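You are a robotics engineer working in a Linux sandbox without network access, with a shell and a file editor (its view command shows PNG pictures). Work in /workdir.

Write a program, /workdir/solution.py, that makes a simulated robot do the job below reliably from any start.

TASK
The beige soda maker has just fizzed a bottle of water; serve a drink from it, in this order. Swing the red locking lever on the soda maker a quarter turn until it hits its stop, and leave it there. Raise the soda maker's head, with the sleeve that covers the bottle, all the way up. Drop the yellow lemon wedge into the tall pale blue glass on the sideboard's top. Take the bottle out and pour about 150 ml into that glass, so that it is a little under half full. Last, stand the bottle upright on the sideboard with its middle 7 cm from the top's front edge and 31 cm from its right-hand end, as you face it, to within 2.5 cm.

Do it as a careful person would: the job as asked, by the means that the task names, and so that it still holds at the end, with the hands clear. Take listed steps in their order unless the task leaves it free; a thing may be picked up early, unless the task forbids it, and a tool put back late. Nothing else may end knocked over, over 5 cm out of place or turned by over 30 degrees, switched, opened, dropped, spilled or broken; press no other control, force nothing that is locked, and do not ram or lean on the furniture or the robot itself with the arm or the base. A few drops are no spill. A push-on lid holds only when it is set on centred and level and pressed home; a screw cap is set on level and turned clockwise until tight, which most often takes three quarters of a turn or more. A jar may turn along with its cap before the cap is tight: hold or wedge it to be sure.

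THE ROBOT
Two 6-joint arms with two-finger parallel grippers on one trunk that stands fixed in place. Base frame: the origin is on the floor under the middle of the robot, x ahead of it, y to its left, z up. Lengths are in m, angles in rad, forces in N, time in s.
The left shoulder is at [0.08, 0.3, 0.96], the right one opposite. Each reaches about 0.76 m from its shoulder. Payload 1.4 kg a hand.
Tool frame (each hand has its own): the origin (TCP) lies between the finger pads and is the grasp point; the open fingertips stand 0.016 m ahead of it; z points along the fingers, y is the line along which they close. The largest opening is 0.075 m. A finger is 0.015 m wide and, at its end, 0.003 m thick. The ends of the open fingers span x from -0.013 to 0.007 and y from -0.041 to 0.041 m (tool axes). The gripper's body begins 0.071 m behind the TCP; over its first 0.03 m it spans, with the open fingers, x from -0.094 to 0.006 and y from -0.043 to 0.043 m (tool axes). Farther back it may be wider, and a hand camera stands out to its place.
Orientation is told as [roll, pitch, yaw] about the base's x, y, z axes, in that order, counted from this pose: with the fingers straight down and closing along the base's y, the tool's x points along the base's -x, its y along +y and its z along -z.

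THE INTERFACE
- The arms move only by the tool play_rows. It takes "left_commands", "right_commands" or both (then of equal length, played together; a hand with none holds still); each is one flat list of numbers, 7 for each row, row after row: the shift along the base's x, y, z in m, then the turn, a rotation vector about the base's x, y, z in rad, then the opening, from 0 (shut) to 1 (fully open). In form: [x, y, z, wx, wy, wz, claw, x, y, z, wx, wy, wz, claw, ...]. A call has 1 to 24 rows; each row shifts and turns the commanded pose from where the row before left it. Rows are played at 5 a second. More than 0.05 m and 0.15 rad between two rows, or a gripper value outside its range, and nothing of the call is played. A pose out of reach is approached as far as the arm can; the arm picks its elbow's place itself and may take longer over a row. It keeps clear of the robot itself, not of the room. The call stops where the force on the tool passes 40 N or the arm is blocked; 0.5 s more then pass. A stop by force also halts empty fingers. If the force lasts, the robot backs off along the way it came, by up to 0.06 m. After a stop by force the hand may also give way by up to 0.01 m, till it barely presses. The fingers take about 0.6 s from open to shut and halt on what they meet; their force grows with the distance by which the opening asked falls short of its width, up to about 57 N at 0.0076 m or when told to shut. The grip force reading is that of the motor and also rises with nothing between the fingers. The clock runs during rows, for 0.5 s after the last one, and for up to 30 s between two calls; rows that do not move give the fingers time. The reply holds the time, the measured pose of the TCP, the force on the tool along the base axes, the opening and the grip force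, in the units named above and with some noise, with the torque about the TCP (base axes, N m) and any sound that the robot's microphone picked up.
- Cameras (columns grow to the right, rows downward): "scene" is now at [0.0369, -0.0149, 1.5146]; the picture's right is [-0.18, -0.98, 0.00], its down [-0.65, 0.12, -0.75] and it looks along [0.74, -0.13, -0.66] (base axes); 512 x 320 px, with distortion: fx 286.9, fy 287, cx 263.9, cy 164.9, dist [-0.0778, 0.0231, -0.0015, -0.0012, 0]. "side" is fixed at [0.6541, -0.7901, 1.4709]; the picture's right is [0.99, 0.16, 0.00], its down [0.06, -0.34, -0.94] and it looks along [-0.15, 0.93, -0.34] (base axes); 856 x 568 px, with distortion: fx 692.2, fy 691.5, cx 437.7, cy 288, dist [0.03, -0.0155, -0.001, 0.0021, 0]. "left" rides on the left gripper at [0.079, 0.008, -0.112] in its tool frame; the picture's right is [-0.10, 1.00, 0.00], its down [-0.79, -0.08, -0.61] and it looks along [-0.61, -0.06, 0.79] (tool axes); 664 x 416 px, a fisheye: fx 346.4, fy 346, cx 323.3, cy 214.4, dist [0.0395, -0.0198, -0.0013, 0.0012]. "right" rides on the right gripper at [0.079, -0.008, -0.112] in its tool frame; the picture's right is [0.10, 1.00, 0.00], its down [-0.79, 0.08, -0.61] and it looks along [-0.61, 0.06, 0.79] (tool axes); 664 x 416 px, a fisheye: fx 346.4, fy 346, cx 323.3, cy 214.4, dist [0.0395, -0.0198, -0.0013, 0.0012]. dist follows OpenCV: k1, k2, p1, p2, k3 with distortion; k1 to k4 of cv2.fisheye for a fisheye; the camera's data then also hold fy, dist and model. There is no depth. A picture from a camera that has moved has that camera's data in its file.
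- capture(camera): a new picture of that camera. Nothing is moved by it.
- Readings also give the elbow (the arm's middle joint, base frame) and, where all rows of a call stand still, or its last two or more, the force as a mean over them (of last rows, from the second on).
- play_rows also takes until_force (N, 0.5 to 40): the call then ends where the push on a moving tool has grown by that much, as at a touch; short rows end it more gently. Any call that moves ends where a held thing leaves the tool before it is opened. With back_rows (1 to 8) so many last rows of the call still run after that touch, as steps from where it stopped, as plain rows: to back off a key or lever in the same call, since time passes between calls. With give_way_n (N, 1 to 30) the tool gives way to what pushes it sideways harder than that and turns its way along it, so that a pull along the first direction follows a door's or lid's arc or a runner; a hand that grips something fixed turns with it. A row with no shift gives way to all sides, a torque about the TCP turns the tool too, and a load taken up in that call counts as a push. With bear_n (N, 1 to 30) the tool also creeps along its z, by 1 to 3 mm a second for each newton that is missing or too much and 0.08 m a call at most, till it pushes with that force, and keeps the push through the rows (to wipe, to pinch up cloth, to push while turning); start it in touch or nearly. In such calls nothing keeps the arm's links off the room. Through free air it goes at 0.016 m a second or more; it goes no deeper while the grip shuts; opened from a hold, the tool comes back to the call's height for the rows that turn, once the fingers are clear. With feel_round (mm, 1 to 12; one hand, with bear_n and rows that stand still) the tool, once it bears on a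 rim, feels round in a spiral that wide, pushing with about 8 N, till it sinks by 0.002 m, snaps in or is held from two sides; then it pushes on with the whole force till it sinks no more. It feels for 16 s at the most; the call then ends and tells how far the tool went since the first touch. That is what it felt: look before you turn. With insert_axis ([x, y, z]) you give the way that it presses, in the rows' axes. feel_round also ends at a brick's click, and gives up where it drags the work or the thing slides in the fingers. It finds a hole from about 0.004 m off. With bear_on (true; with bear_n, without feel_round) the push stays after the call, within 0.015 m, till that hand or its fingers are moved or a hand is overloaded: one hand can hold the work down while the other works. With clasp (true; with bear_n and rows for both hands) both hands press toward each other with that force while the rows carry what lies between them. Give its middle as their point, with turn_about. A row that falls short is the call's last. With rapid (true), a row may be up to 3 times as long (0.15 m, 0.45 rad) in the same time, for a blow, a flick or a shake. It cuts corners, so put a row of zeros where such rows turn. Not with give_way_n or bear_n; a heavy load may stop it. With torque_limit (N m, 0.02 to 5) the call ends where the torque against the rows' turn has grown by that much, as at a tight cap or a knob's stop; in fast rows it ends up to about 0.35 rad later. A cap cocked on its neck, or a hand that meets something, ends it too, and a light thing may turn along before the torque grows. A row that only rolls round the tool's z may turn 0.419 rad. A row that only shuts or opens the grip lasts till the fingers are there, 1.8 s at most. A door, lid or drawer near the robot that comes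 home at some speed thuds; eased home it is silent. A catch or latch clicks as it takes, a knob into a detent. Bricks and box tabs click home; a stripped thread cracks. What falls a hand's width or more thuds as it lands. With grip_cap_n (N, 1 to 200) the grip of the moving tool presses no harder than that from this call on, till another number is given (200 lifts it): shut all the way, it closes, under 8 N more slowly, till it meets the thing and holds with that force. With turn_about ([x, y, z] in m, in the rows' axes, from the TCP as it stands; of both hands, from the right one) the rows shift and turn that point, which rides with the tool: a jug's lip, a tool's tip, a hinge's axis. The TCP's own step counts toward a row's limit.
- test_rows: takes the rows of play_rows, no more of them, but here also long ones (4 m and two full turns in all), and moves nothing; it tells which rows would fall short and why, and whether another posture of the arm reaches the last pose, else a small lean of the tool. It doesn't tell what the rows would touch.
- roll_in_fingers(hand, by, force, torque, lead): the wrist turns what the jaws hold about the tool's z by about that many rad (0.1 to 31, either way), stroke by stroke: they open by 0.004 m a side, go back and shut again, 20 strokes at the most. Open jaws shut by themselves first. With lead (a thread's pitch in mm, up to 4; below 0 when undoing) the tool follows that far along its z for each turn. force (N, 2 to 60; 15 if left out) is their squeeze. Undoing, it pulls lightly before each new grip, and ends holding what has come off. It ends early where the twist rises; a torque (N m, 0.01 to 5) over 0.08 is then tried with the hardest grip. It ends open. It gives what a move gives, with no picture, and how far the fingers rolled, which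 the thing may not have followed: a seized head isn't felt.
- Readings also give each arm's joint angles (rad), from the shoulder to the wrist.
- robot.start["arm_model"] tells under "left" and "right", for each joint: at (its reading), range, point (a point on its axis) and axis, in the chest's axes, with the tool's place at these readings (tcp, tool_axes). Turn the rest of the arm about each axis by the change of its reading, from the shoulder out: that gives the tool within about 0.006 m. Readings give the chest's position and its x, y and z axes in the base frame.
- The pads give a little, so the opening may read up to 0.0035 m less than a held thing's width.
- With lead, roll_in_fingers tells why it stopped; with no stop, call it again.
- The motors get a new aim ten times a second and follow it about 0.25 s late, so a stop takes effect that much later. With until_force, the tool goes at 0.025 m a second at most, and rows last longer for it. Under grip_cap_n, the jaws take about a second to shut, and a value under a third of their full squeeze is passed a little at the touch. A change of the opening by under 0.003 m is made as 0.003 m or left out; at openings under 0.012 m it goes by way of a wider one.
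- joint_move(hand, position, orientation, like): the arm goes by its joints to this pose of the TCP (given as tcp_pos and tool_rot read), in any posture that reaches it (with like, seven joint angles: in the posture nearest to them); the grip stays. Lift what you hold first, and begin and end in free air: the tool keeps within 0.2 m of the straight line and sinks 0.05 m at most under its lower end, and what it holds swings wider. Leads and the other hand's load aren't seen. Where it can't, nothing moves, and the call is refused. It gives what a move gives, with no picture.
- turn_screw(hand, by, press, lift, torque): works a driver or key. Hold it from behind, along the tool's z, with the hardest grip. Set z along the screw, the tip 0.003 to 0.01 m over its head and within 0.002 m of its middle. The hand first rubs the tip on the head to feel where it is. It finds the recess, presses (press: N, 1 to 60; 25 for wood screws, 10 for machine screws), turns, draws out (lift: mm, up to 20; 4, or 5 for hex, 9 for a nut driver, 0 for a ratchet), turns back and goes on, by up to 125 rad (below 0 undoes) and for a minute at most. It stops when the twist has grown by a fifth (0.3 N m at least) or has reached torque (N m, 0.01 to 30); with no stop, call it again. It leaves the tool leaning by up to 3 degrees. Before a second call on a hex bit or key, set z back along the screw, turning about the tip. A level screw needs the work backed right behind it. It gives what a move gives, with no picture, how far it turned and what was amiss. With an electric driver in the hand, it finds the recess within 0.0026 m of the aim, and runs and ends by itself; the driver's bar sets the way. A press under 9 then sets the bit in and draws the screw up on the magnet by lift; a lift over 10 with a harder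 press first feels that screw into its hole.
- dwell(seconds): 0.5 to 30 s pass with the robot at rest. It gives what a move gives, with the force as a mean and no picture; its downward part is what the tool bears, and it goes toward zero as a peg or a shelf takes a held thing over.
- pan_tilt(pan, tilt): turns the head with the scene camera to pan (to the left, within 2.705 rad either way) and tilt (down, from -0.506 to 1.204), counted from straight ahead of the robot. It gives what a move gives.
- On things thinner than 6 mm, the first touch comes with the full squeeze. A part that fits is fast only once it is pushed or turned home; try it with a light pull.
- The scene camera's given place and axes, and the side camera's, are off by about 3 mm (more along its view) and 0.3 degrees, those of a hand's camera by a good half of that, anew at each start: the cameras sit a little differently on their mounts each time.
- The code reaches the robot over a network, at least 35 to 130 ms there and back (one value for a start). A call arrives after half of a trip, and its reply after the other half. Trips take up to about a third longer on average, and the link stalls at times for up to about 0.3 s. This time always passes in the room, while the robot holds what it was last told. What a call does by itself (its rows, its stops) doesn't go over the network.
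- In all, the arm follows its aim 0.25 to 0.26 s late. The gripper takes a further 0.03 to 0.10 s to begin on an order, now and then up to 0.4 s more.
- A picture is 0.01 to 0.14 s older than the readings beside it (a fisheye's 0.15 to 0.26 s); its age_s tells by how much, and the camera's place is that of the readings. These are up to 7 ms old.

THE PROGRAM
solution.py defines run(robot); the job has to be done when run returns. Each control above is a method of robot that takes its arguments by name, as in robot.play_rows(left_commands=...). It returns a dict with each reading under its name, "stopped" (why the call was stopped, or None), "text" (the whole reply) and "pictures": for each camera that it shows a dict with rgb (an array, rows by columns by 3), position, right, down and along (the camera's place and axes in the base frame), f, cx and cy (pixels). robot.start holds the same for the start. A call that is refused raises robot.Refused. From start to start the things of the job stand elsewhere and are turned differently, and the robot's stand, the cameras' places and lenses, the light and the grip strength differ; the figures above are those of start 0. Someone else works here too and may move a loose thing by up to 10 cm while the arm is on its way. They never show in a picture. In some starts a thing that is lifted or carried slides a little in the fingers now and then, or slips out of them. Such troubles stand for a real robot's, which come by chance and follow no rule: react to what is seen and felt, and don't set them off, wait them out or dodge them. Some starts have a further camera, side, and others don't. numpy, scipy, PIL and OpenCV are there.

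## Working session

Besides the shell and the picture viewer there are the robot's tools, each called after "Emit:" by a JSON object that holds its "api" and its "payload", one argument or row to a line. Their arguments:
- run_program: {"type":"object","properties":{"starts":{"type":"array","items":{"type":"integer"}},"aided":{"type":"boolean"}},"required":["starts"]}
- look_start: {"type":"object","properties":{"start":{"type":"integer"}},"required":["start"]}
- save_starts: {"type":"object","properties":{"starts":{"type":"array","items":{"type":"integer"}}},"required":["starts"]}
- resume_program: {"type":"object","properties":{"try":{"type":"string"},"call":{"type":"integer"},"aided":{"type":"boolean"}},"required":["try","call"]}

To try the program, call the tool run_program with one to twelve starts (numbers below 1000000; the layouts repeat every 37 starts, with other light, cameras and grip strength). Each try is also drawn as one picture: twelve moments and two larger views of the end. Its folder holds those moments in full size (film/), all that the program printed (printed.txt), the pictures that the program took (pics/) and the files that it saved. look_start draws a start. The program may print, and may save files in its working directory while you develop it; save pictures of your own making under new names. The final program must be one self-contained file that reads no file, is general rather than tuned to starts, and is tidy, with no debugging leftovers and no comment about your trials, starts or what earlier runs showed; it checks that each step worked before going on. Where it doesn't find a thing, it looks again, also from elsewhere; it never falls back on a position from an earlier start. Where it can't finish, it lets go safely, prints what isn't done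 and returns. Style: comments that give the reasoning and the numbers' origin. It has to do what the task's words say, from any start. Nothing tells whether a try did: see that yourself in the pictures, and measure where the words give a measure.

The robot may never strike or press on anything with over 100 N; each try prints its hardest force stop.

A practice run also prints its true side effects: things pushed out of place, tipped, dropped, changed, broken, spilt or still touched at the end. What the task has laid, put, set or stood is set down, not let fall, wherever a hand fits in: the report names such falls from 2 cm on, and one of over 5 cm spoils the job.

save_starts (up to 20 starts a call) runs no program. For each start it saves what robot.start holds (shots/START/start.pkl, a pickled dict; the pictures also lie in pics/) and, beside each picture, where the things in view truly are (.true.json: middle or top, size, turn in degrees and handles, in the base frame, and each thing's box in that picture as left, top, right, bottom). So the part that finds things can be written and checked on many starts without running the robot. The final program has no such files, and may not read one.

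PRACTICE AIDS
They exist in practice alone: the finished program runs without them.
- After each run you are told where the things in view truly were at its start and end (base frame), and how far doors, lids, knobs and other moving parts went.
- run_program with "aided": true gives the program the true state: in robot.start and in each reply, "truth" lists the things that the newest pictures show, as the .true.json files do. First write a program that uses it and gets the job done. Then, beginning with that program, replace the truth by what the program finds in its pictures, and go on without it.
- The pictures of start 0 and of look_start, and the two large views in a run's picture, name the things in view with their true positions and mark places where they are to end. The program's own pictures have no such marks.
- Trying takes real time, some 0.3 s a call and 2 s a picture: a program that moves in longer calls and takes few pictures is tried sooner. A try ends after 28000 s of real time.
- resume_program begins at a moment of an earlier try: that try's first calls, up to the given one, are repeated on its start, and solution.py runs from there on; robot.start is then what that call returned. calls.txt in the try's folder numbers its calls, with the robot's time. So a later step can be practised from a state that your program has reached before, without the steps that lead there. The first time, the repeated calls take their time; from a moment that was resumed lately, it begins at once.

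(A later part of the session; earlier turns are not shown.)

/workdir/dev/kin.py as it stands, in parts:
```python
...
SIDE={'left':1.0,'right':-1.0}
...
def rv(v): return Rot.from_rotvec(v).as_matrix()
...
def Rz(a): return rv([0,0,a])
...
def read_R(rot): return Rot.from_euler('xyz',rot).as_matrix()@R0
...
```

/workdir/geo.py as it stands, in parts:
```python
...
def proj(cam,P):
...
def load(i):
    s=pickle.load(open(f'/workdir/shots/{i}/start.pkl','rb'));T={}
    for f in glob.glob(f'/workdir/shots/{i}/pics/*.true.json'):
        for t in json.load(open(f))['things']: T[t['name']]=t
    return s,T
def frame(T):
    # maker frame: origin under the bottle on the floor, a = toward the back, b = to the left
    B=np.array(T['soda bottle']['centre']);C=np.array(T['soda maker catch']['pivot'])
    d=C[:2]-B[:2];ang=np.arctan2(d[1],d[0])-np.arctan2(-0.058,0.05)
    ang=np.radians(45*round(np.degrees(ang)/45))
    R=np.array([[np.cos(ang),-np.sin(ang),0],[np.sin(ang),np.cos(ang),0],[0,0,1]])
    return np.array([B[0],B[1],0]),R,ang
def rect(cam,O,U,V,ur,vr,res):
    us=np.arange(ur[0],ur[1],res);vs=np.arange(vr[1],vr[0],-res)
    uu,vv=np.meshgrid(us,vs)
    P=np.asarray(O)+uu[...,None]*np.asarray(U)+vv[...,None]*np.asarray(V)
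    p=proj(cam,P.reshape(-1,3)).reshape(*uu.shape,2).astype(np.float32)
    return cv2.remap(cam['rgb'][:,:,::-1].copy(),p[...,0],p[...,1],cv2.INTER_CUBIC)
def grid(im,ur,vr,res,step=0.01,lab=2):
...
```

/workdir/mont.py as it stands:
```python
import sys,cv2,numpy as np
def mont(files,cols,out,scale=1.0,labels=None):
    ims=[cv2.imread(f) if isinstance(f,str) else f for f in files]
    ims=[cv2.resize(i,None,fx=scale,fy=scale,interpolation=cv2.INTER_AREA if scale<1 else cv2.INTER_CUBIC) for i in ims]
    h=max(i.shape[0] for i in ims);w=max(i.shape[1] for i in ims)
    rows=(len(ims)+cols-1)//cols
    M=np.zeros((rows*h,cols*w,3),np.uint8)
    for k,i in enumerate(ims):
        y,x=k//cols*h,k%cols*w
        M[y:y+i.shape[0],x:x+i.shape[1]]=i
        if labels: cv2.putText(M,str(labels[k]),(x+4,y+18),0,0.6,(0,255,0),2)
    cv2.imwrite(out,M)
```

View /workdir/v/a.png

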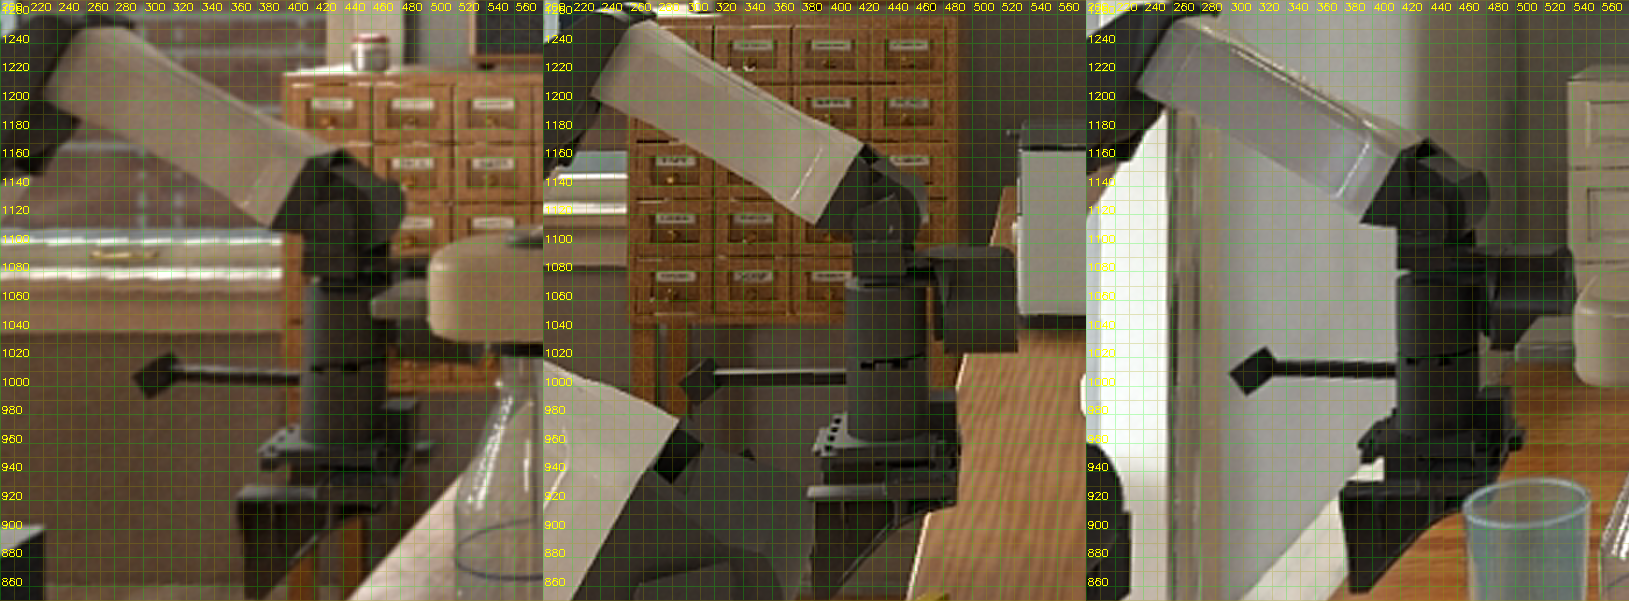

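```bash
cd /workdir; cat > dev/model.py <<'E'
import numpy as np,cv2
from scipy.spatial import ConvexHull
from geo import proj,ray
from kin import rv,Rz
def rbox(a0,a1,b0,b1,z0,z1,r=0.0,e=0.0,n=5):
    "box with upright edges rounded by r and level edges rounded by e"
    pts=[]
    lv=[(z0,0),(z1,0)] if e==0 else [(z0+e-e*np.cos(t),e-e*np.sin(t)) for t in (0,np.pi/4,np.pi/2)]+[(z1-e+e*np.cos(t),e-e*np.sin(t)) for t in (0,np.pi/4,np.pi/2)]
    for z,ins in lv:
        for k,(ca,cb) in enumerate([(a1-r,b1-r),(a0+r,b1-r),(a0+r,b0+r),(a1-r,b0+r)]):
            for t in (np.linspace(0,np.pi/2,n) if r>0 else [0]):
                pts.append([ca+(r-ins)*np.cos(t+k*np.pi/2),cb+(r-ins)*np.sin(t+k*np.pi/2),z])
    return np.array(pts)
def lathe(prof,n=32,c=(0,0)):
    t=np.arange(n)*2*np.pi/n
    return np.concatenate([np.stack([c[0]+r*np.cos(t),c[1]+r*np.sin(t),np.full(n,z)],1) for r,z in prof])
P0=dict(ba0=-0.07,ba1=0.16,bw=0.065,br=0.035,ca0=0.057,ca1=0.157,cw=0.045,cr=0.025,cz=1.30,ce=0.005,ha0=-0.045,ha1=0.055,hw=0.04,hz0=1.108,hz1=1.155,hr=0.018,he=0.006,
 ta0=-0.075,tw=0.025,tz0=1.122,tz1=1.134,fw=0.022,ft=0.004,fz0=1.175,fz1=1.199,kr=0.02,kz0=1.096,rw=0.012,rz0=1.085,rz1=1.29,ra0=0.054,R=0.04,sh=1.024,nr=0.018,nz=1.082,ring=1.003)
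def parts(p=P0,turn=0.0,lift=0.0):
    g=lambda *k:[p[x] for x in k];up=np.array([0,0,lift])
    D={}
    D['base']=rbox(p['ba0'],p['ba1'],-p['bw'],p['bw'],0.86,0.874,p['br'],0.003)
    D['column']=rbox(p['ca0'],p['ca1'],-p['cw'],p['cw'],0.874,p['cz'],p['cr'],p['ce'])
    D['head']=rbox(p['ha0'],p['ha1'],-p['hw'],p['hw'],p['hz0'],p['hz1'],p['hr'],p['he'])+up
    D['tab']=rbox(p['ta0'],p['ha0']+0.001,-p['tw'],p['tw'],p['tz0'],p['tz1'],0.002,0.002,3)+up
    D['flag']=rbox(-p['ft'],p['ft'],-p['fw'],p['fw'],p['fz0'],p['fz1'],0.002,0.002,3)@Rz(turn).T+[0.05,-0.058,0]
    D['collar']=lathe([(p['kr'],p['kz0']),(p['kr'],p['hz0']+0.001)])+up
    D['rail']=rbox(p['ra0'],p['ca0']+0.001,-p['rw'],p['rw'],p['rz0'],p['rz1'])
    D['bottle']=lathe([(p['R'],0.874),(p['R'],p['sh']),(p['nr'],p['nz'])])
    return D
def outline(V,eye):
    d=V-eye;c=d.mean(0);c/=np.linalg.norm(c)
    u=np.cross(c,[0.01,0.02,1]);u/=np.linalg.norm(u);v=np.cross(c,u)
    q=np.stack([d@u,d@v],1)/np.maximum(d@c,1e-3)[:,None]
    return ConvexHull(q).vertices
def draw(im,cam,D,O,M,col=(0,255,0),k=1):
    for n,V in D.items():
        W=O+V@M.T;i=outline(W,cam['position']);L=W[i]
        S=np.concatenate([np.linspace(L[j],L[(j+1)%len(L)],8,endpoint=False) for j in range(len(L))])
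        cv2.polylines(im,[(((proj(cam,S)+0.5)*k-0.5)*16).astype(np.int32)],True,col,1,cv2.LINE_AA,4)
E
cat > dev/t1.py <<'E'
import sys,glob,pickle
sys.path[:0]=['/workdir','/workdir/dev']
from mont import *
from geo import *
from model import *
ims=[]
for n in (2,3,6,7,11,12):
    c=pickle.load(open(glob.glob(f'runs/004_start0/cap{n:02d}*')[0],'rb'));cam=c['cam'];im=cam['rgb'][:,:,::-1].copy()
    O,M,a=frame(c['T']);draw(im,cam,parts(),O,M);ims.append(im[::-1,::-1].copy())
mont(ims,3,'v/a.png',0.8)
E
python3 dev/t1.py
```

```text
(no output)
```

View /workdir/v/a.png

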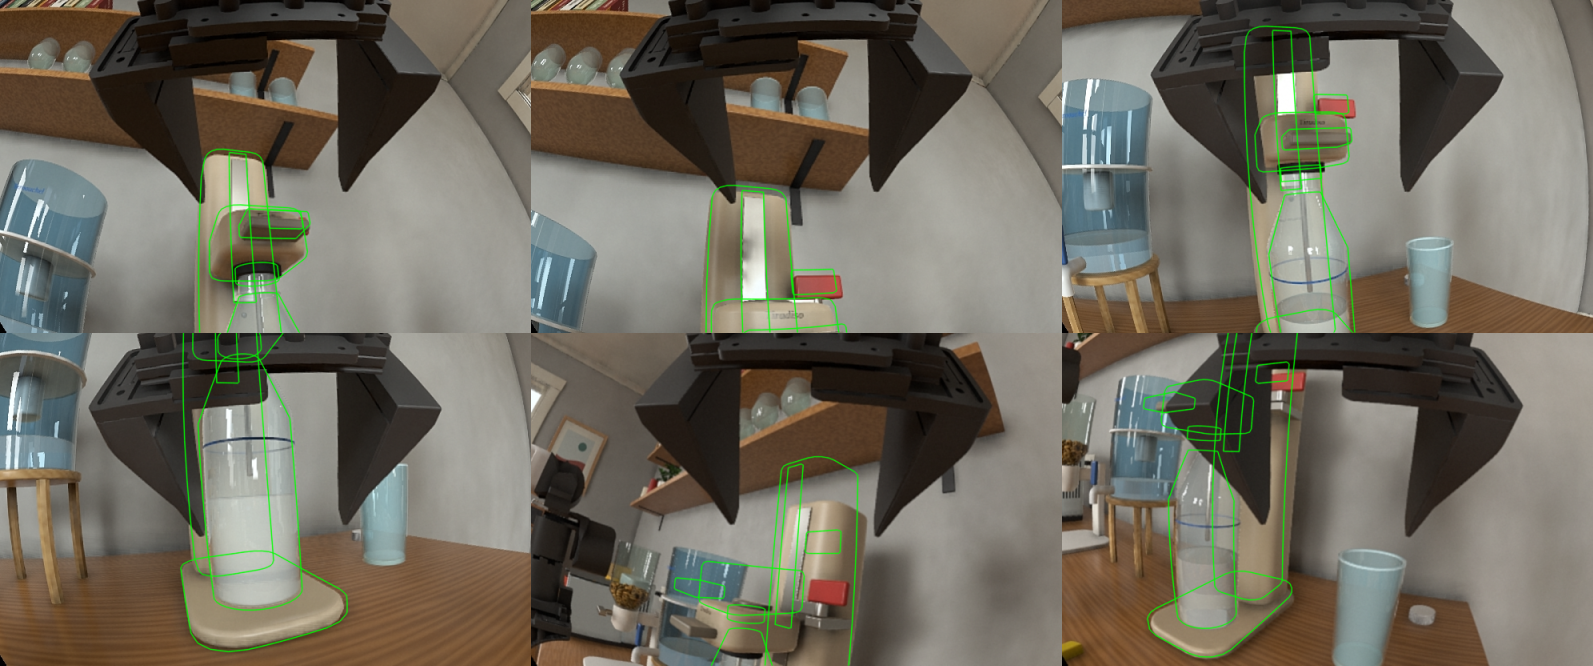

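```bash
cd /workdir; cat > dev/fit.py <<'E'
import numpy as np,cv2
from scipy.spatial import ConvexHull
from scipy.ndimage import maximum_filter
from geo import proj,ray
from kin import rv,Rz
class View:
    def __init__(s,cam,hidden=None):
        s.cam=cam;s.eye=np.asarray(cam['position'],float)
        L=np.log(cam['rgb'].astype(np.float32)+12.0)
        s.ch=cv2.GaussianBlur(np.dstack([L.mean(2),2.0*(L[...,0]-L[...,2]),2.0*(L[...,1]-0.5*(L[...,0]+L[...,2]))]),(0,0),0.7)
        s.h,s.w=L.shape[:2]
        s.hidden=hidden if hidden is not None else np.zeros((s.h,s.w),bool)
        s._o=None
    def inside(s,uv,m=3):
        ok=(uv[:,0]>m)&(uv[:,0]<s.w-1-m)&(uv[:,1]>m)&(uv[:,1]<s.h-1-m)
        i=np.round(uv[ok]).astype(int);ok[ok]=~s.hidden[i[:,1],i[:,0]]
        return ok
    def oriented(s):
        if s._o is None:
            c=cv2.GaussianBlur(s.ch,(0,0),0.8)
            gx=cv2.Sobel(c,-1,1,0)/8;gy=cv2.Sobel(c,-1,0,1)/8
            O=[]
            for t in np.arange(12)*np.pi/12:
                g=np.linalg.norm(gx*np.cos(t)+gy*np.sin(t),axis=2);o=np.linalg.norm(gy*np.cos(t)-gx*np.sin(t),axis=2)
                e=np.maximum(g-1.5*o,0);e=e/(e+0.03);e[s.hidden]=0
                O.append(cv2.GaussianBlur(e.astype(np.float32),(0,0),1.2))
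            s._o=np.array(O)
        return s._o
def outline(V,eye):
    d=V-eye;n=d/np.linalg.norm(d,axis=1,keepdims=True);c=n.mean(0);c/=np.linalg.norm(c)
    u=np.cross(c,[0.01,0.02,1]);u/=np.linalg.norm(u);v=np.cross(c,u)
    return ConvexHull(np.stack([d@u,d@v],1)/np.maximum(d@c,1e-3)[:,None],qhull_options='QJ').vertices
def blocked(P,eye,V,shrink=0.0015):
    E=ConvexHull(V).equations
    d0=E[:,:3]@eye+E[:,3]+shrink;d1=P@E[:,:3].T+E[:,3]+shrink
    with np.errstate(divide='ignore',invalid='ignore'): t=d0/(d0-d1)
    lo=np.where((d0>0)&(d1<0),t,0).max(1);hi=np.where((d0<0)&(d1>0),t,1).min(1)
    return (lo<hi)&~((d0>0)&(d1>0)).any(1)
CLEAR=('bottle','neck','glass','rim')
def trace(view,D,gap=4.0):
    "sample points on the outlines: vertex pairs and fractions"
    I,J,T,K=[],[],[],[];off=0;V=np.concatenate(list(D.values()))
    for k,(name,W) in enumerate(D.items()):
        h=outline(W,view.eye);n=W[h]-view.eye;n/=np.linalg.norm(n,axis=1,keepdims=True)
        L=np.linalg.norm(np.roll(n,-1,0)-n,axis=1)*view.cam['f'];c=np.r_[0,np.cumsum(L)]
        s=np.arange(gap/2,c[-1],gap);e=np.searchsorted(c,s)-1
        i,j=h[e],h[(e+1)%len(h)];t=(s-c[e])/L[e]
        di,dj=np.linalg.norm(W[i]-view.eye,axis=1),np.linalg.norm(W[j]-view.eye,axis=1);t=t*di/(t*di+(1-t)*dj)
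        I.append(i+off);J.append(j+off);T.append(t);K.append(np.full(len(t),k));off+=len(W)
    I,J,T,K=map(np.concatenate,(I,J,T,K));P=V[I]+T[:,None]*(V[J]-V[I])
    ok=view.inside(proj(view.cam,P))&((P-view.eye)@view.cam['along']>0.02)
    for k,(name,W) in enumerate(D.items()):
        if not name.startswith(CLEAR) and not name.startswith('ring'):
            m=ok&(K!=k);ok[m]=~blocked(P[m],view.eye,W)
    I,J,T,K,P=I[ok],J[ok],T[ok],K[ok],P[ok]
    uv=proj(view.cam,P);d=V[J]-V[I];t=proj(view.cam,P+1e-4*d/np.linalg.norm(d,axis=1,keepdims=True))-uv;t/=np.linalg.norm(t,axis=1,keepdims=True)+1e-12
    def at(D):
        V=np.concatenate(list(D.values()));return proj(view.cam,V[I]+T[:,None]*(V[J]-V[I]))
    return uv,np.stack([-t[:,1],t[:,0]],1),K,at
def peaks(view,uv,n,R):
    s=np.arange(-R-1,R+1.01,0.5);t=np.stack([n[:,1],-n[:,0]],1);pr=0
    for a in (-1.5,0,1.5):
        q=(uv[:,None]+a*t[:,None]+s[None,:,None]*n[:,None]).astype(np.float32)
        pr=pr+cv2.remap(view.ch,q[...,0],q[...,1],cv2.INTER_LINEAR,borderMode=cv2.BORDER_REPLICATE)/3
    g=np.linalg.norm(pr[:,2:]-pr[:,:-2],axis=2);s=s[2:-2];a,b,c=g[:,:-2],g[:,1:-1],g[:,2:]
    pos=s+0.25*np.clip((c-a)/np.maximum(2*b-a-c,1e-6),-1,1)
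    return pos,np.where((b>=a)&(b>c),b*b/(b*b+0.04**2),0)
def slopes(shape,x,sd,at,uv):
    return np.stack([(at(shape(x+0.01*sd[k]*np.eye(len(x))[k]))-uv)*100 for k in range(len(x))],2)
def settle(view,shape,x,x0,sd,widths=(3.0,1.8,1.1),gap=4.0):
    for w in widths:
        uv,n,K,at=trace(view,shape(x),gap)
        if len(uv)<8: return x,0.0,None
        A=np.einsum('ij,ijk->ik',n,slopes(shape,x,sd,at,uv));pos,st=peaks(view,uv,n,int(3*w)+2)
        z=np.zeros(len(x));z0=(x0-x)/sd
        for _ in range(6):
            k=st*np.exp(-0.5*((pos-(A@z)[:,None])/w)**2);tot=k.sum(1)
            c=tot/(tot+0.25);y=(k*pos).sum(1)/(tot+1e-9);wt=c/(w*w*4)
            H=A.T@(A*wt[:,None]);z=np.linalg.solve(H+np.eye(len(x)),A.T@(wt*y)+z0)
        x=x+z*sd
    return x,float(k.max(1).mean()),dict(A=A,wt=wt,res=y-A@z,K=K,H=H,uv=uv,n=n,q=k.max(1))
def seek(view,shape,x0,sd,reach,scales=(0.94,1,1.06),rolls=(-0.05,0,0.05),keep=3):
    uv,n,K,at=trace(view,shape(x0),6.0)
    if len(uv)<8: return x0,0.0,None
    O=view.oriented();b=np.round(np.arctan2(n[:,1],n[:,0])/np.pi*12).astype(int)%12
    pad=reach+40;O=np.pad(O,((0,0),(pad,pad),(pad,pad)));c=uv.mean(0);cands=[]
    for sc in scales:
        for ro in rolls:
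            q=c+(uv-c)@(sc*Rz(ro)[:2,:2]).T;i=np.clip(np.round(q).astype(int),-39,[view.w+38,view.h+38])+pad
            S=sum(O[k,y-reach:y+reach+1:2,x-reach:x+reach+1:2] for k,(x,y) in zip(b,i))/len(b)
            for y,x in zip(*np.nonzero((S==maximum_filter(S,5))&(S>0.8*S.max()))): cands.append((S[y,x],q+[2*x-reach,2*y-reach]))
    cands.sort(key=lambda c:-c[0]);best=(x0,0.0,None);done=[]
    for s,q in cands:
        if any(np.abs(q-d).max()<5 for d in done): continue
        done.append(q);x=x0.copy()
        for _ in range(2):
            u=at(shape(x));A=slopes(shape,x,sd,at,u).reshape(-1,len(x))/12.0
            x=x+sd*np.linalg.solve(A.T@A+np.eye(len(x)),A.T@(q-u).ravel()/12.0+(x0-x)/sd)
        r=settle(view,shape,x,x0,sd)
        if r[1]>best[1]: best=r
        if len(done)>=keep: break
    return best
def about(P,eye,x):
    "points as a camera that is off by shift x[:3] and turn x[3:6] sees them"
    return eye+(P-eye-x[:3])@rv(x[3:6])
def finger_mask(cam):
    g=cv2.GaussianBlur(cam['rgb'].astype(np.float32),(0,0),1.5)
    return None
E
cat > dev/t2.py <<'E'
import sys,glob,pickle,time
sys.path[:0]=['/workdir','/workdir/dev']
from mont import *
from geo import *
from kin import *
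# finger outline in tool coordinates: look at a picture with the tool's y=+-0.0375 planes gridded
c=pickle.load(open(glob.glob(f'runs/004_start0/cap03*')[0],'rb'));cam=c['cam'];p=np.array(c['read']['left_tcp_pos']);R=read_R(c['read']['left_tool_rot'])
print(R.T@(cam['position']-p),[R.T@cam[k] for k in('right','down','along')])
ims=[]
for y in (0.0375,-0.0375):
    ur,vr=(-0.11,0.03),(-0.1,0.04)
    ims.append(grid(rect(cam,p+R[:,1]*y,R[:,0],R[:,2],ur,vr,0.0003),ur,vr,0.0003))
ur,vr=(-0.08,0.08),(-0.1,0.04)
ims.append(grid(rect(cam,p+R[:,0]*0.006,R[:,1],R[:,2],ur,vr,0.0003),ur,vr,0.0003))
mont([np.clip(i*1.6,0,255).astype(np.uint8) for i in ims],3,'v/a.png')
E
python3 dev/t2.py
```

```text
[ 0.07851463  0.00661796 -0.11219142] [array([-0.09944779,  0.99507868, -0.0014493 ]), array([-0.78600287, -0.07948909, -0.61317815]), array([-0.61020105, -0.05984992,  0.79002078])]
```

View /workdir/v/a.png

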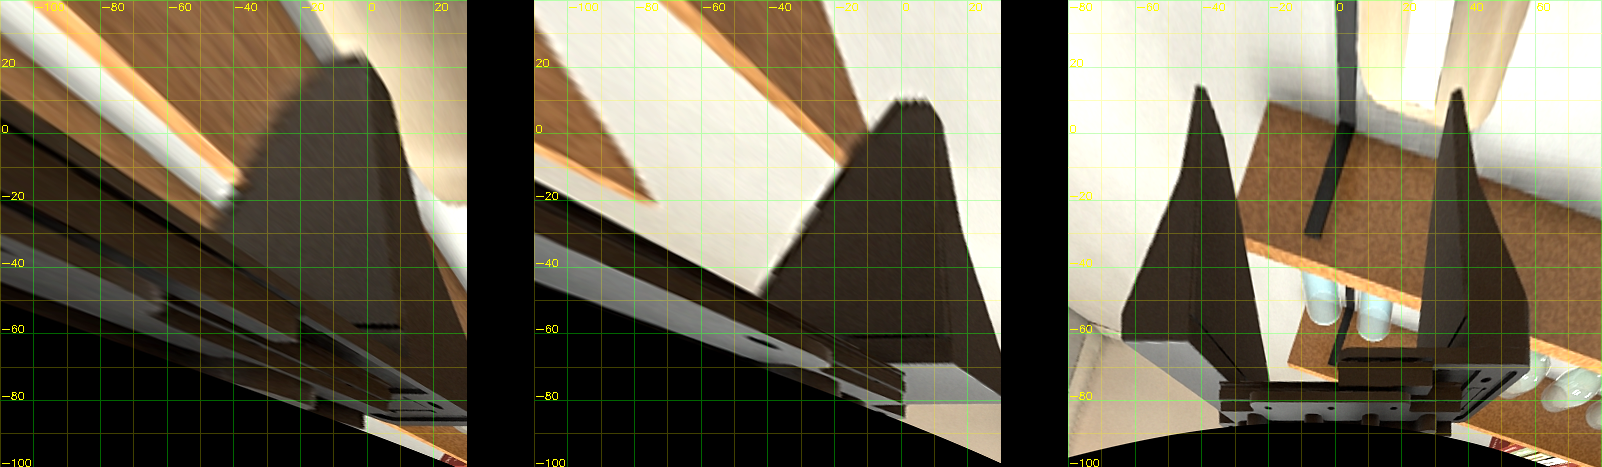

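```bash
cd /workdir; cat >> dev/fit.py <<'E'
def hand_solids(gap):
    out=[]
    for s in (1,-1):
        pts=[]
        for z,x0,x1,t in ((0.016,-0.009,0.006,0.003),(-0.012,-0.028,0.008,0.007),(-0.055,-0.06,0.011,0.024),(-0.08,-0.075,0.011,0.024)):
            pts+=[[x,s*y,z] for x in (x0,x1) for y in (gap/2,gap/2+t)]
        out.append(np.array(pts))
    out.append(np.array([[x,y,z] for x in(-0.094,0.008) for y in(-0.043,0.043) for z in(-0.066,-0.16)]))
    return out
def hand_mask(cam,p,R,gap):
    m=np.zeros(cam['rgb'].shape[:2],np.uint8)
    for V in hand_solids(gap):
        W=p+V@R.T;L=W[outline(W,cam['position'])]
        S=np.concatenate([np.linspace(L[j],L[(j+1)%len(L)],8,endpoint=False) for j in range(len(L))])
        cv2.fillPoly(m,[np.round(proj(cam,S)).astype(np.int32)],1)
    return cv2.dilate(m,np.ones((13,13),np.uint8))>0
E
cat > dev/calib.py <<'E'
import sys,glob,pickle,time,json
sys.path[:0]=['/workdir','/workdir/dev']
from mont import *
from geo import *
from kin import *
from fit import *
from model import parts,P0,draw
def capview(f):
    c=pickle.load(open(f,'rb'));cam=c['cam'];h=c['name'];hid=None
    if h in SIDE: hid=hand_mask(cam,np.array(c['read'][h+'_tcp_pos']),read_R(c['read'][h+'_tool_rot']),c['read'][h+'_finger_gap'])
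    return View(cam,hid),c
if __name__=='__main__':
  items=[]
  for i in (0,2,4,6,7,10,11,13,16,17,18,22,23,25,30,31,36,37,12):
    s,T=load(i);items.append([View(s['pictures']['side']),T,np.r_[[0.004]*3,[0.006]*3],np.zeros(6),14])
  for f in sorted(glob.glob('runs/004_start0/cap*')):
    if int(f.split('cap')[1][:2]) in (1,2,3,5,6,7,9,10,12):
        v,c=capview(f);items.append([v,c['T'],np.r_[[0.01]*3,[0.05]*3],np.zeros(6),40])
  p=dict(P0);names=[k for k in p if k not in('ring','cz','R')]
  def mk(v,T,p):
    O,M,a=frame(T);D={k:O+V@M.T for k,V in parts(p).items()}
    return lambda x:{k:about(V,v.eye,x) for k,V in D.items()}
  for it in items:
    t=time.time();it[3],q,info=seek(it[0],mk(it[0],it[1],p),np.zeros(6),it[2],it[4]);print((it[3][:3]*1000).round(1),np.degrees(it[3][3:]).round(1),round(q,2),round(time.time()-t,2))
  for rnd,w in enumerate((3,2.5,2,1.5,1.2,1.2)):
    Hs=np.eye(len(names));g=np.array([(P0[k]-p[k])/0.004 for k in names]);qs=[]
    Ds=[]
    for k in names: Ds.append(parts({**p,k:p[k]+1e-4}))
    for it in items:
        v,T,sd=it[:3];O,M,a=frame(T);sh=mk(v,T,p)
        it[3],q,info=settle(v,sh,it[3],np.zeros(6),sd,(w,));qs.append(q);x=it[3]
        uv,n,K,at=trace(v,sh(x));A=np.einsum('ij,ijk->ik',n,slopes(sh,x,sd,at,uv));pos,st=peaks(v,uv,n,int(3*w)+2)
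        k=st*np.exp(-0.5*(pos/w)**2);tot=k.sum(1);wt=tot/(tot+0.25)/(w*w*4);y=(k*pos).sum(1)/(tot+1e-9)
        B=np.stack([((at({k:about(O+V@M.T,v.eye,x) for k,V in D.items()})-uv)*n).sum(1)*40 for D in Ds],1)
        Ha=np.linalg.inv(A.T@(A*wt[:,None])+np.eye(6));C=B.T@(A*wt[:,None])
        Hs+=B.T@(B*wt[:,None])-C@Ha@C.T;g+=B.T@(wt*y)-C@Ha@(A.T@(wt*y)-x/sd)
    dz=np.linalg.solve(Hs,g)*0.004*1.5
    for k,d in zip(names,dz): p[k]+=d
    print(round(np.mean(qs),3),np.abs(dz).max())
  print({k:round(float(v),4) for k,v in p.items()});json.dump(p,open('dev/shape.json','w'))
  ims=[]
  for it in items[19:]:
    v,T=it[:2];print((it[3][:3]*1000).round(1),np.degrees(it[3][3:]).round(1))
    im=cv2.resize(v.cam['rgb'][:,:,::-1],None,fx=2,fy=2,interpolation=cv2.INTER_CUBIC);uv,n,K,at=trace(v,mk(v,T,p)(it[3]),2)
    for u in uv: im[int(2*u[1]+1),int(2*u[0]+1)]=(0,255,0)
    c=np.clip(uv.mean(0)*2,[200,300],[1128,532]).astype(int);ims.append(im[c[1]-300:c[1]+300,c[0]-200:c[0]+200][::-1,::-1].copy())
  mont(ims[1:],4,'v/a.png')
E
time python3 dev/calib.py
```

```text
[ 1.7 -5.7  2.9] [ 0.2  0.2 -0.1] 0.63 0.9
[ 1.5 -6.8  1.1] [ 0.  -0.   0.1] 0.63 0.82
[ 1.4 -3.2 -1.4] [ 0.3 -0.1  0.2] 0.62 0.67
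[-0.2 -7.7  2.6] [0.1 0.1 0.1] 0.62 0.7
[1.8 2.  3.9] [ 0.  -0.1 -0.3] 0.57 0.98
[1.9 2.  1.6] [ 0.  -0.1 -0.2] 0.56 0.92
[ 2.8 -6.   1.2] [ 0.1 -0.1  0.1] 0.62 0.79
[ 1.1 -7.1  0.4] [ 0.  -0.   0.1] 0.62 0.81
[ 0.5 -5.7  0.3] [0.1 0.2 0.2] 0.65 0.78
[ 0.5 -4.   1.7] [ 0.1 -0.1 -0.2] 0.55 0.79
[ 1.2 -6.4  0.2] [ 0.1  0.1 -0. ] 0.69 0.78
[-1.5 -5.5  1.2] [ 0.1 -0.   0.2] 0.64 0.94
[ 0.8 -3.5  1.9] [ 0.1 -0.1  0.2] 0.65 0.97
[ 0.7  0.2 -0.1] [ 0.  -0.2 -0.3] 0.64 0.82
[ 1.5 -2.8  0.7] [ 0.1  0.1 -0. ] 0.66 0.82
[ 0.2 -4.8  1.5] [0.1 0.2 0.1] 0.6 0.87
[-0.3 -6.7  1.2] [0.1 0.2 0.2] 0.64 0.95
[ 0.7 -4.4  0.9] [0.1 0.1 0.1] 0.62 1.03
[ 2.1  1.8 -0.2] [-0.  -0.1 -0.3] 0.62 0.96
[-4.1 23.8 -4.6] [-1.5 -0.1 -3.9] 0.56 0.65
[-13.7  15.9  -1.9] [-1.   0.9 -2.8] 0.5 0.64
[-4.7 -8.  -3. ] [-1.1 -1.3  2. ] 0.5 0.6
[ -8.8 -16.   -4. ] [-1.5 -1.1  3.4] 0.55 0.54
[-12.9  16.1 -10.6] [-2.2 -0.8 -2.5] 0.44 0.48
[-4.9 -0.7  1.2] [-1.9  0.5  0.9] 0.46 0.45
[-5.3  5.6  6.7] [-3.  -3.7 -0.6] 0.58 0.47
[-1.9  6.3  8.1] [-2.  -4.1 -1.2] 0.6 0.52
[ 7.3 -8.6  3.7] [-1.5 -1.6  3.6] 0.57 0.58
0.789 0.002808562960553954
0.809 0.004552117719030838
0.815 0.001830613319280329
0.794 0.0011468566078350392
0.77 0.0006778097562382649
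0.775 0.0004114172818578897
{'ba0': -0.0705, 'ba1': 0.1601, 'bw': 0.0648, 'br': 0.0395, 'ca0': 0.0593, 'ca1': 0.1556, 'cw': 0.0502, 'cr': 0.0285, 'cz': 1.3, 'ce': 0.0066, 'ha0': -0.0492, 'ha1': 0.056, 'hw': 0.0398, 'hz0': 1.1126, 'hz1': 1.1549, 'hr': 0.0242, 'he': 0.0088, 'ta0': -0.0745, 'tw': 0.0249, 'tz0': 1.1226, 'tz1': 1.1324, 'fw': 0.0187, 'ft': 0.0044, 'fz0': 1.1729, 'fz1': 1.1966, 'kr': 0.0211, 'kz0': 1.1034, 'rw': 0.0114, 'rz0': 1.0895, 'rz1': 1.2894, 'ra0': 0.0576, 'R': 0.04, 'sh': 1.0309, 'nr': 0.0171, 'nz': 1.0858, 'ring': 1.003}
[-5.1  7.3 -1.2] [-1.5 -0.2 -1.5]
[-6.6  3.7 -0.2] [-1.2 -0.  -0.8]
[-6.5  4.2 -0.2] [-1.1 -0.1 -0.9]
[-5.9  7.3  2.5] [-1.2  0.4 -1.2]
[-5.8  1.6  1.2] [-1.4  0.5 -0.1]
[-4.8  2.3 -3.1] [-1.6 -0.7  0.1]
[-5.5 -2.8  5.6] [-2.9 -3.3 -0.1]
[-4.4  3.2  3.9] [-1.3 -4.  -1.2]
[ 0.3 -6.2  2.4] [-1.3 -2.1  2.5]
real	0m33.956s
user	0m32.515s
sys	0m1.434s
```

View /workdir/v/a.png

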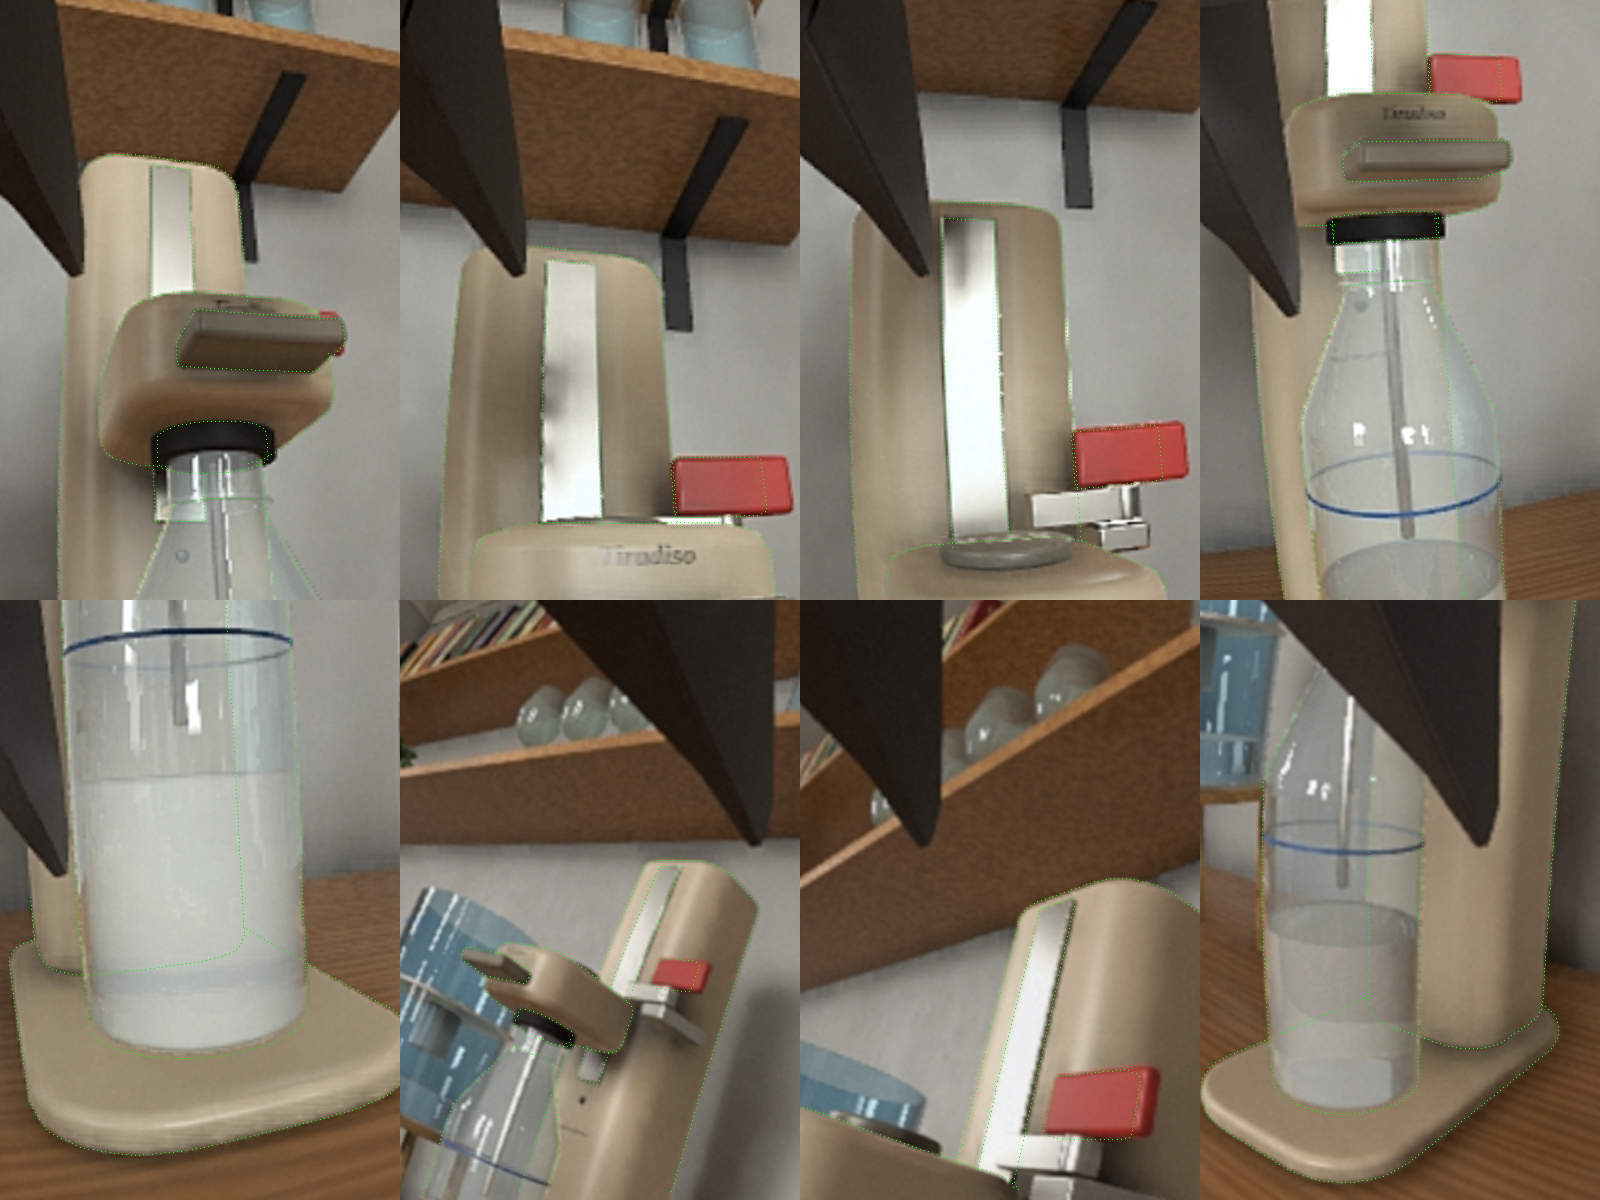

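```bash
cd /workdir; python3 - <<'E'
import json,re
p=json.load(open('dev/shape.json'));p.update(fw=0.024,fa=0.05,fb=-0.061,kr=0.023,cw=0.048)
s=open('dev/model.py').read()
s=re.sub(r"P0=dict\(.*?\)\ndef parts","P0="+repr({k:round(v,4) for k,v in p.items()})+"\ndef parts",s,flags=re.S).replace("+[0.05,-0.058,0]","+[p['fa'],p['fb'],0]")
open('dev/model.py','w').write(s)
E
python3 dev/calib.py | tail -12
```

```text
0.779 0.0006710944375489757
0.785 0.00015908135228819627
{'ba0': -0.0705, 'ba1': 0.1602, 'bw': 0.0648, 'br': 0.0399, 'ca0': 0.0594, 'ca1': 0.1557, 'cw': 0.0502, 'cr': 0.0285, 'cz': 1.3, 'ce': 0.0065, 'ha0': -0.0493, 'ha1': 0.0562, 'hw': 0.04, 'hz0': 1.1124, 'hz1': 1.1553, 'hr': 0.0249, 'he': 0.0095, 'ta0': -0.0746, 'tw': 0.0249, 'tz0': 1.1227, 'tz1': 1.1326, 'fw': 0.0242, 'ft': 0.0038, 'fz0': 1.1732, 'fz1': 1.1969, 'kr': 0.0233, 'kz0': 1.1042, 'rw': 0.0113, 'rz0': 1.0898, 'rz1': 1.2895, 'ra0': 0.0577, 'R': 0.04, 'sh': 1.0315, 'nr': 0.0165, 'nz': 1.0871, 'ring': 1.003, 'fa': 0.0497, 'fb': -0.0644}
[-4.6  6.3 -0.5] [-1.5 -0.2 -1.4]
[-6.   3.2  0.4] [-1.2 -0.  -0.7]
[-6.   4.5 -0.1] [-1.1 -0.1 -0.9]
[-5.4  7.   2. ] [-1.2  0.3 -1.2]
[-5.3  1.2  0.5] [-1.4  0.3 -0. ]
[-4.8  2.3 -2.9] [-1.6 -0.7  0.1]
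[-5.9 -4.   6.6] [-3.  -3.2 -0. ]
[-1.2 -1.1  5.1] [-1.5 -3.9 -0.3]
[ 0.1 -5.9  2.4] [-1.3 -2.1  2.4]
```

```bash
cd /workdir; cp dev/shape.json dev/shape1.json; python3 -c "
from mont import *
from geo import *
ims=[]
for i in [0,8,25,24,35,27]:
    s,T=load(i);O,R,a=frame(T);p=s['pictures']['scene']
    ur,vr=(-0.75,0.45),(-0.4,0.4)
    im=grid(rect(p,O+[0,0,0.86],-R[:,1],R[:,0],ur,vr,0.0017),ur,vr,0.0017,0.05)
    ims.append(im)
mont(ims,2,'v/a.png')
"
```

```text
(no output)
```

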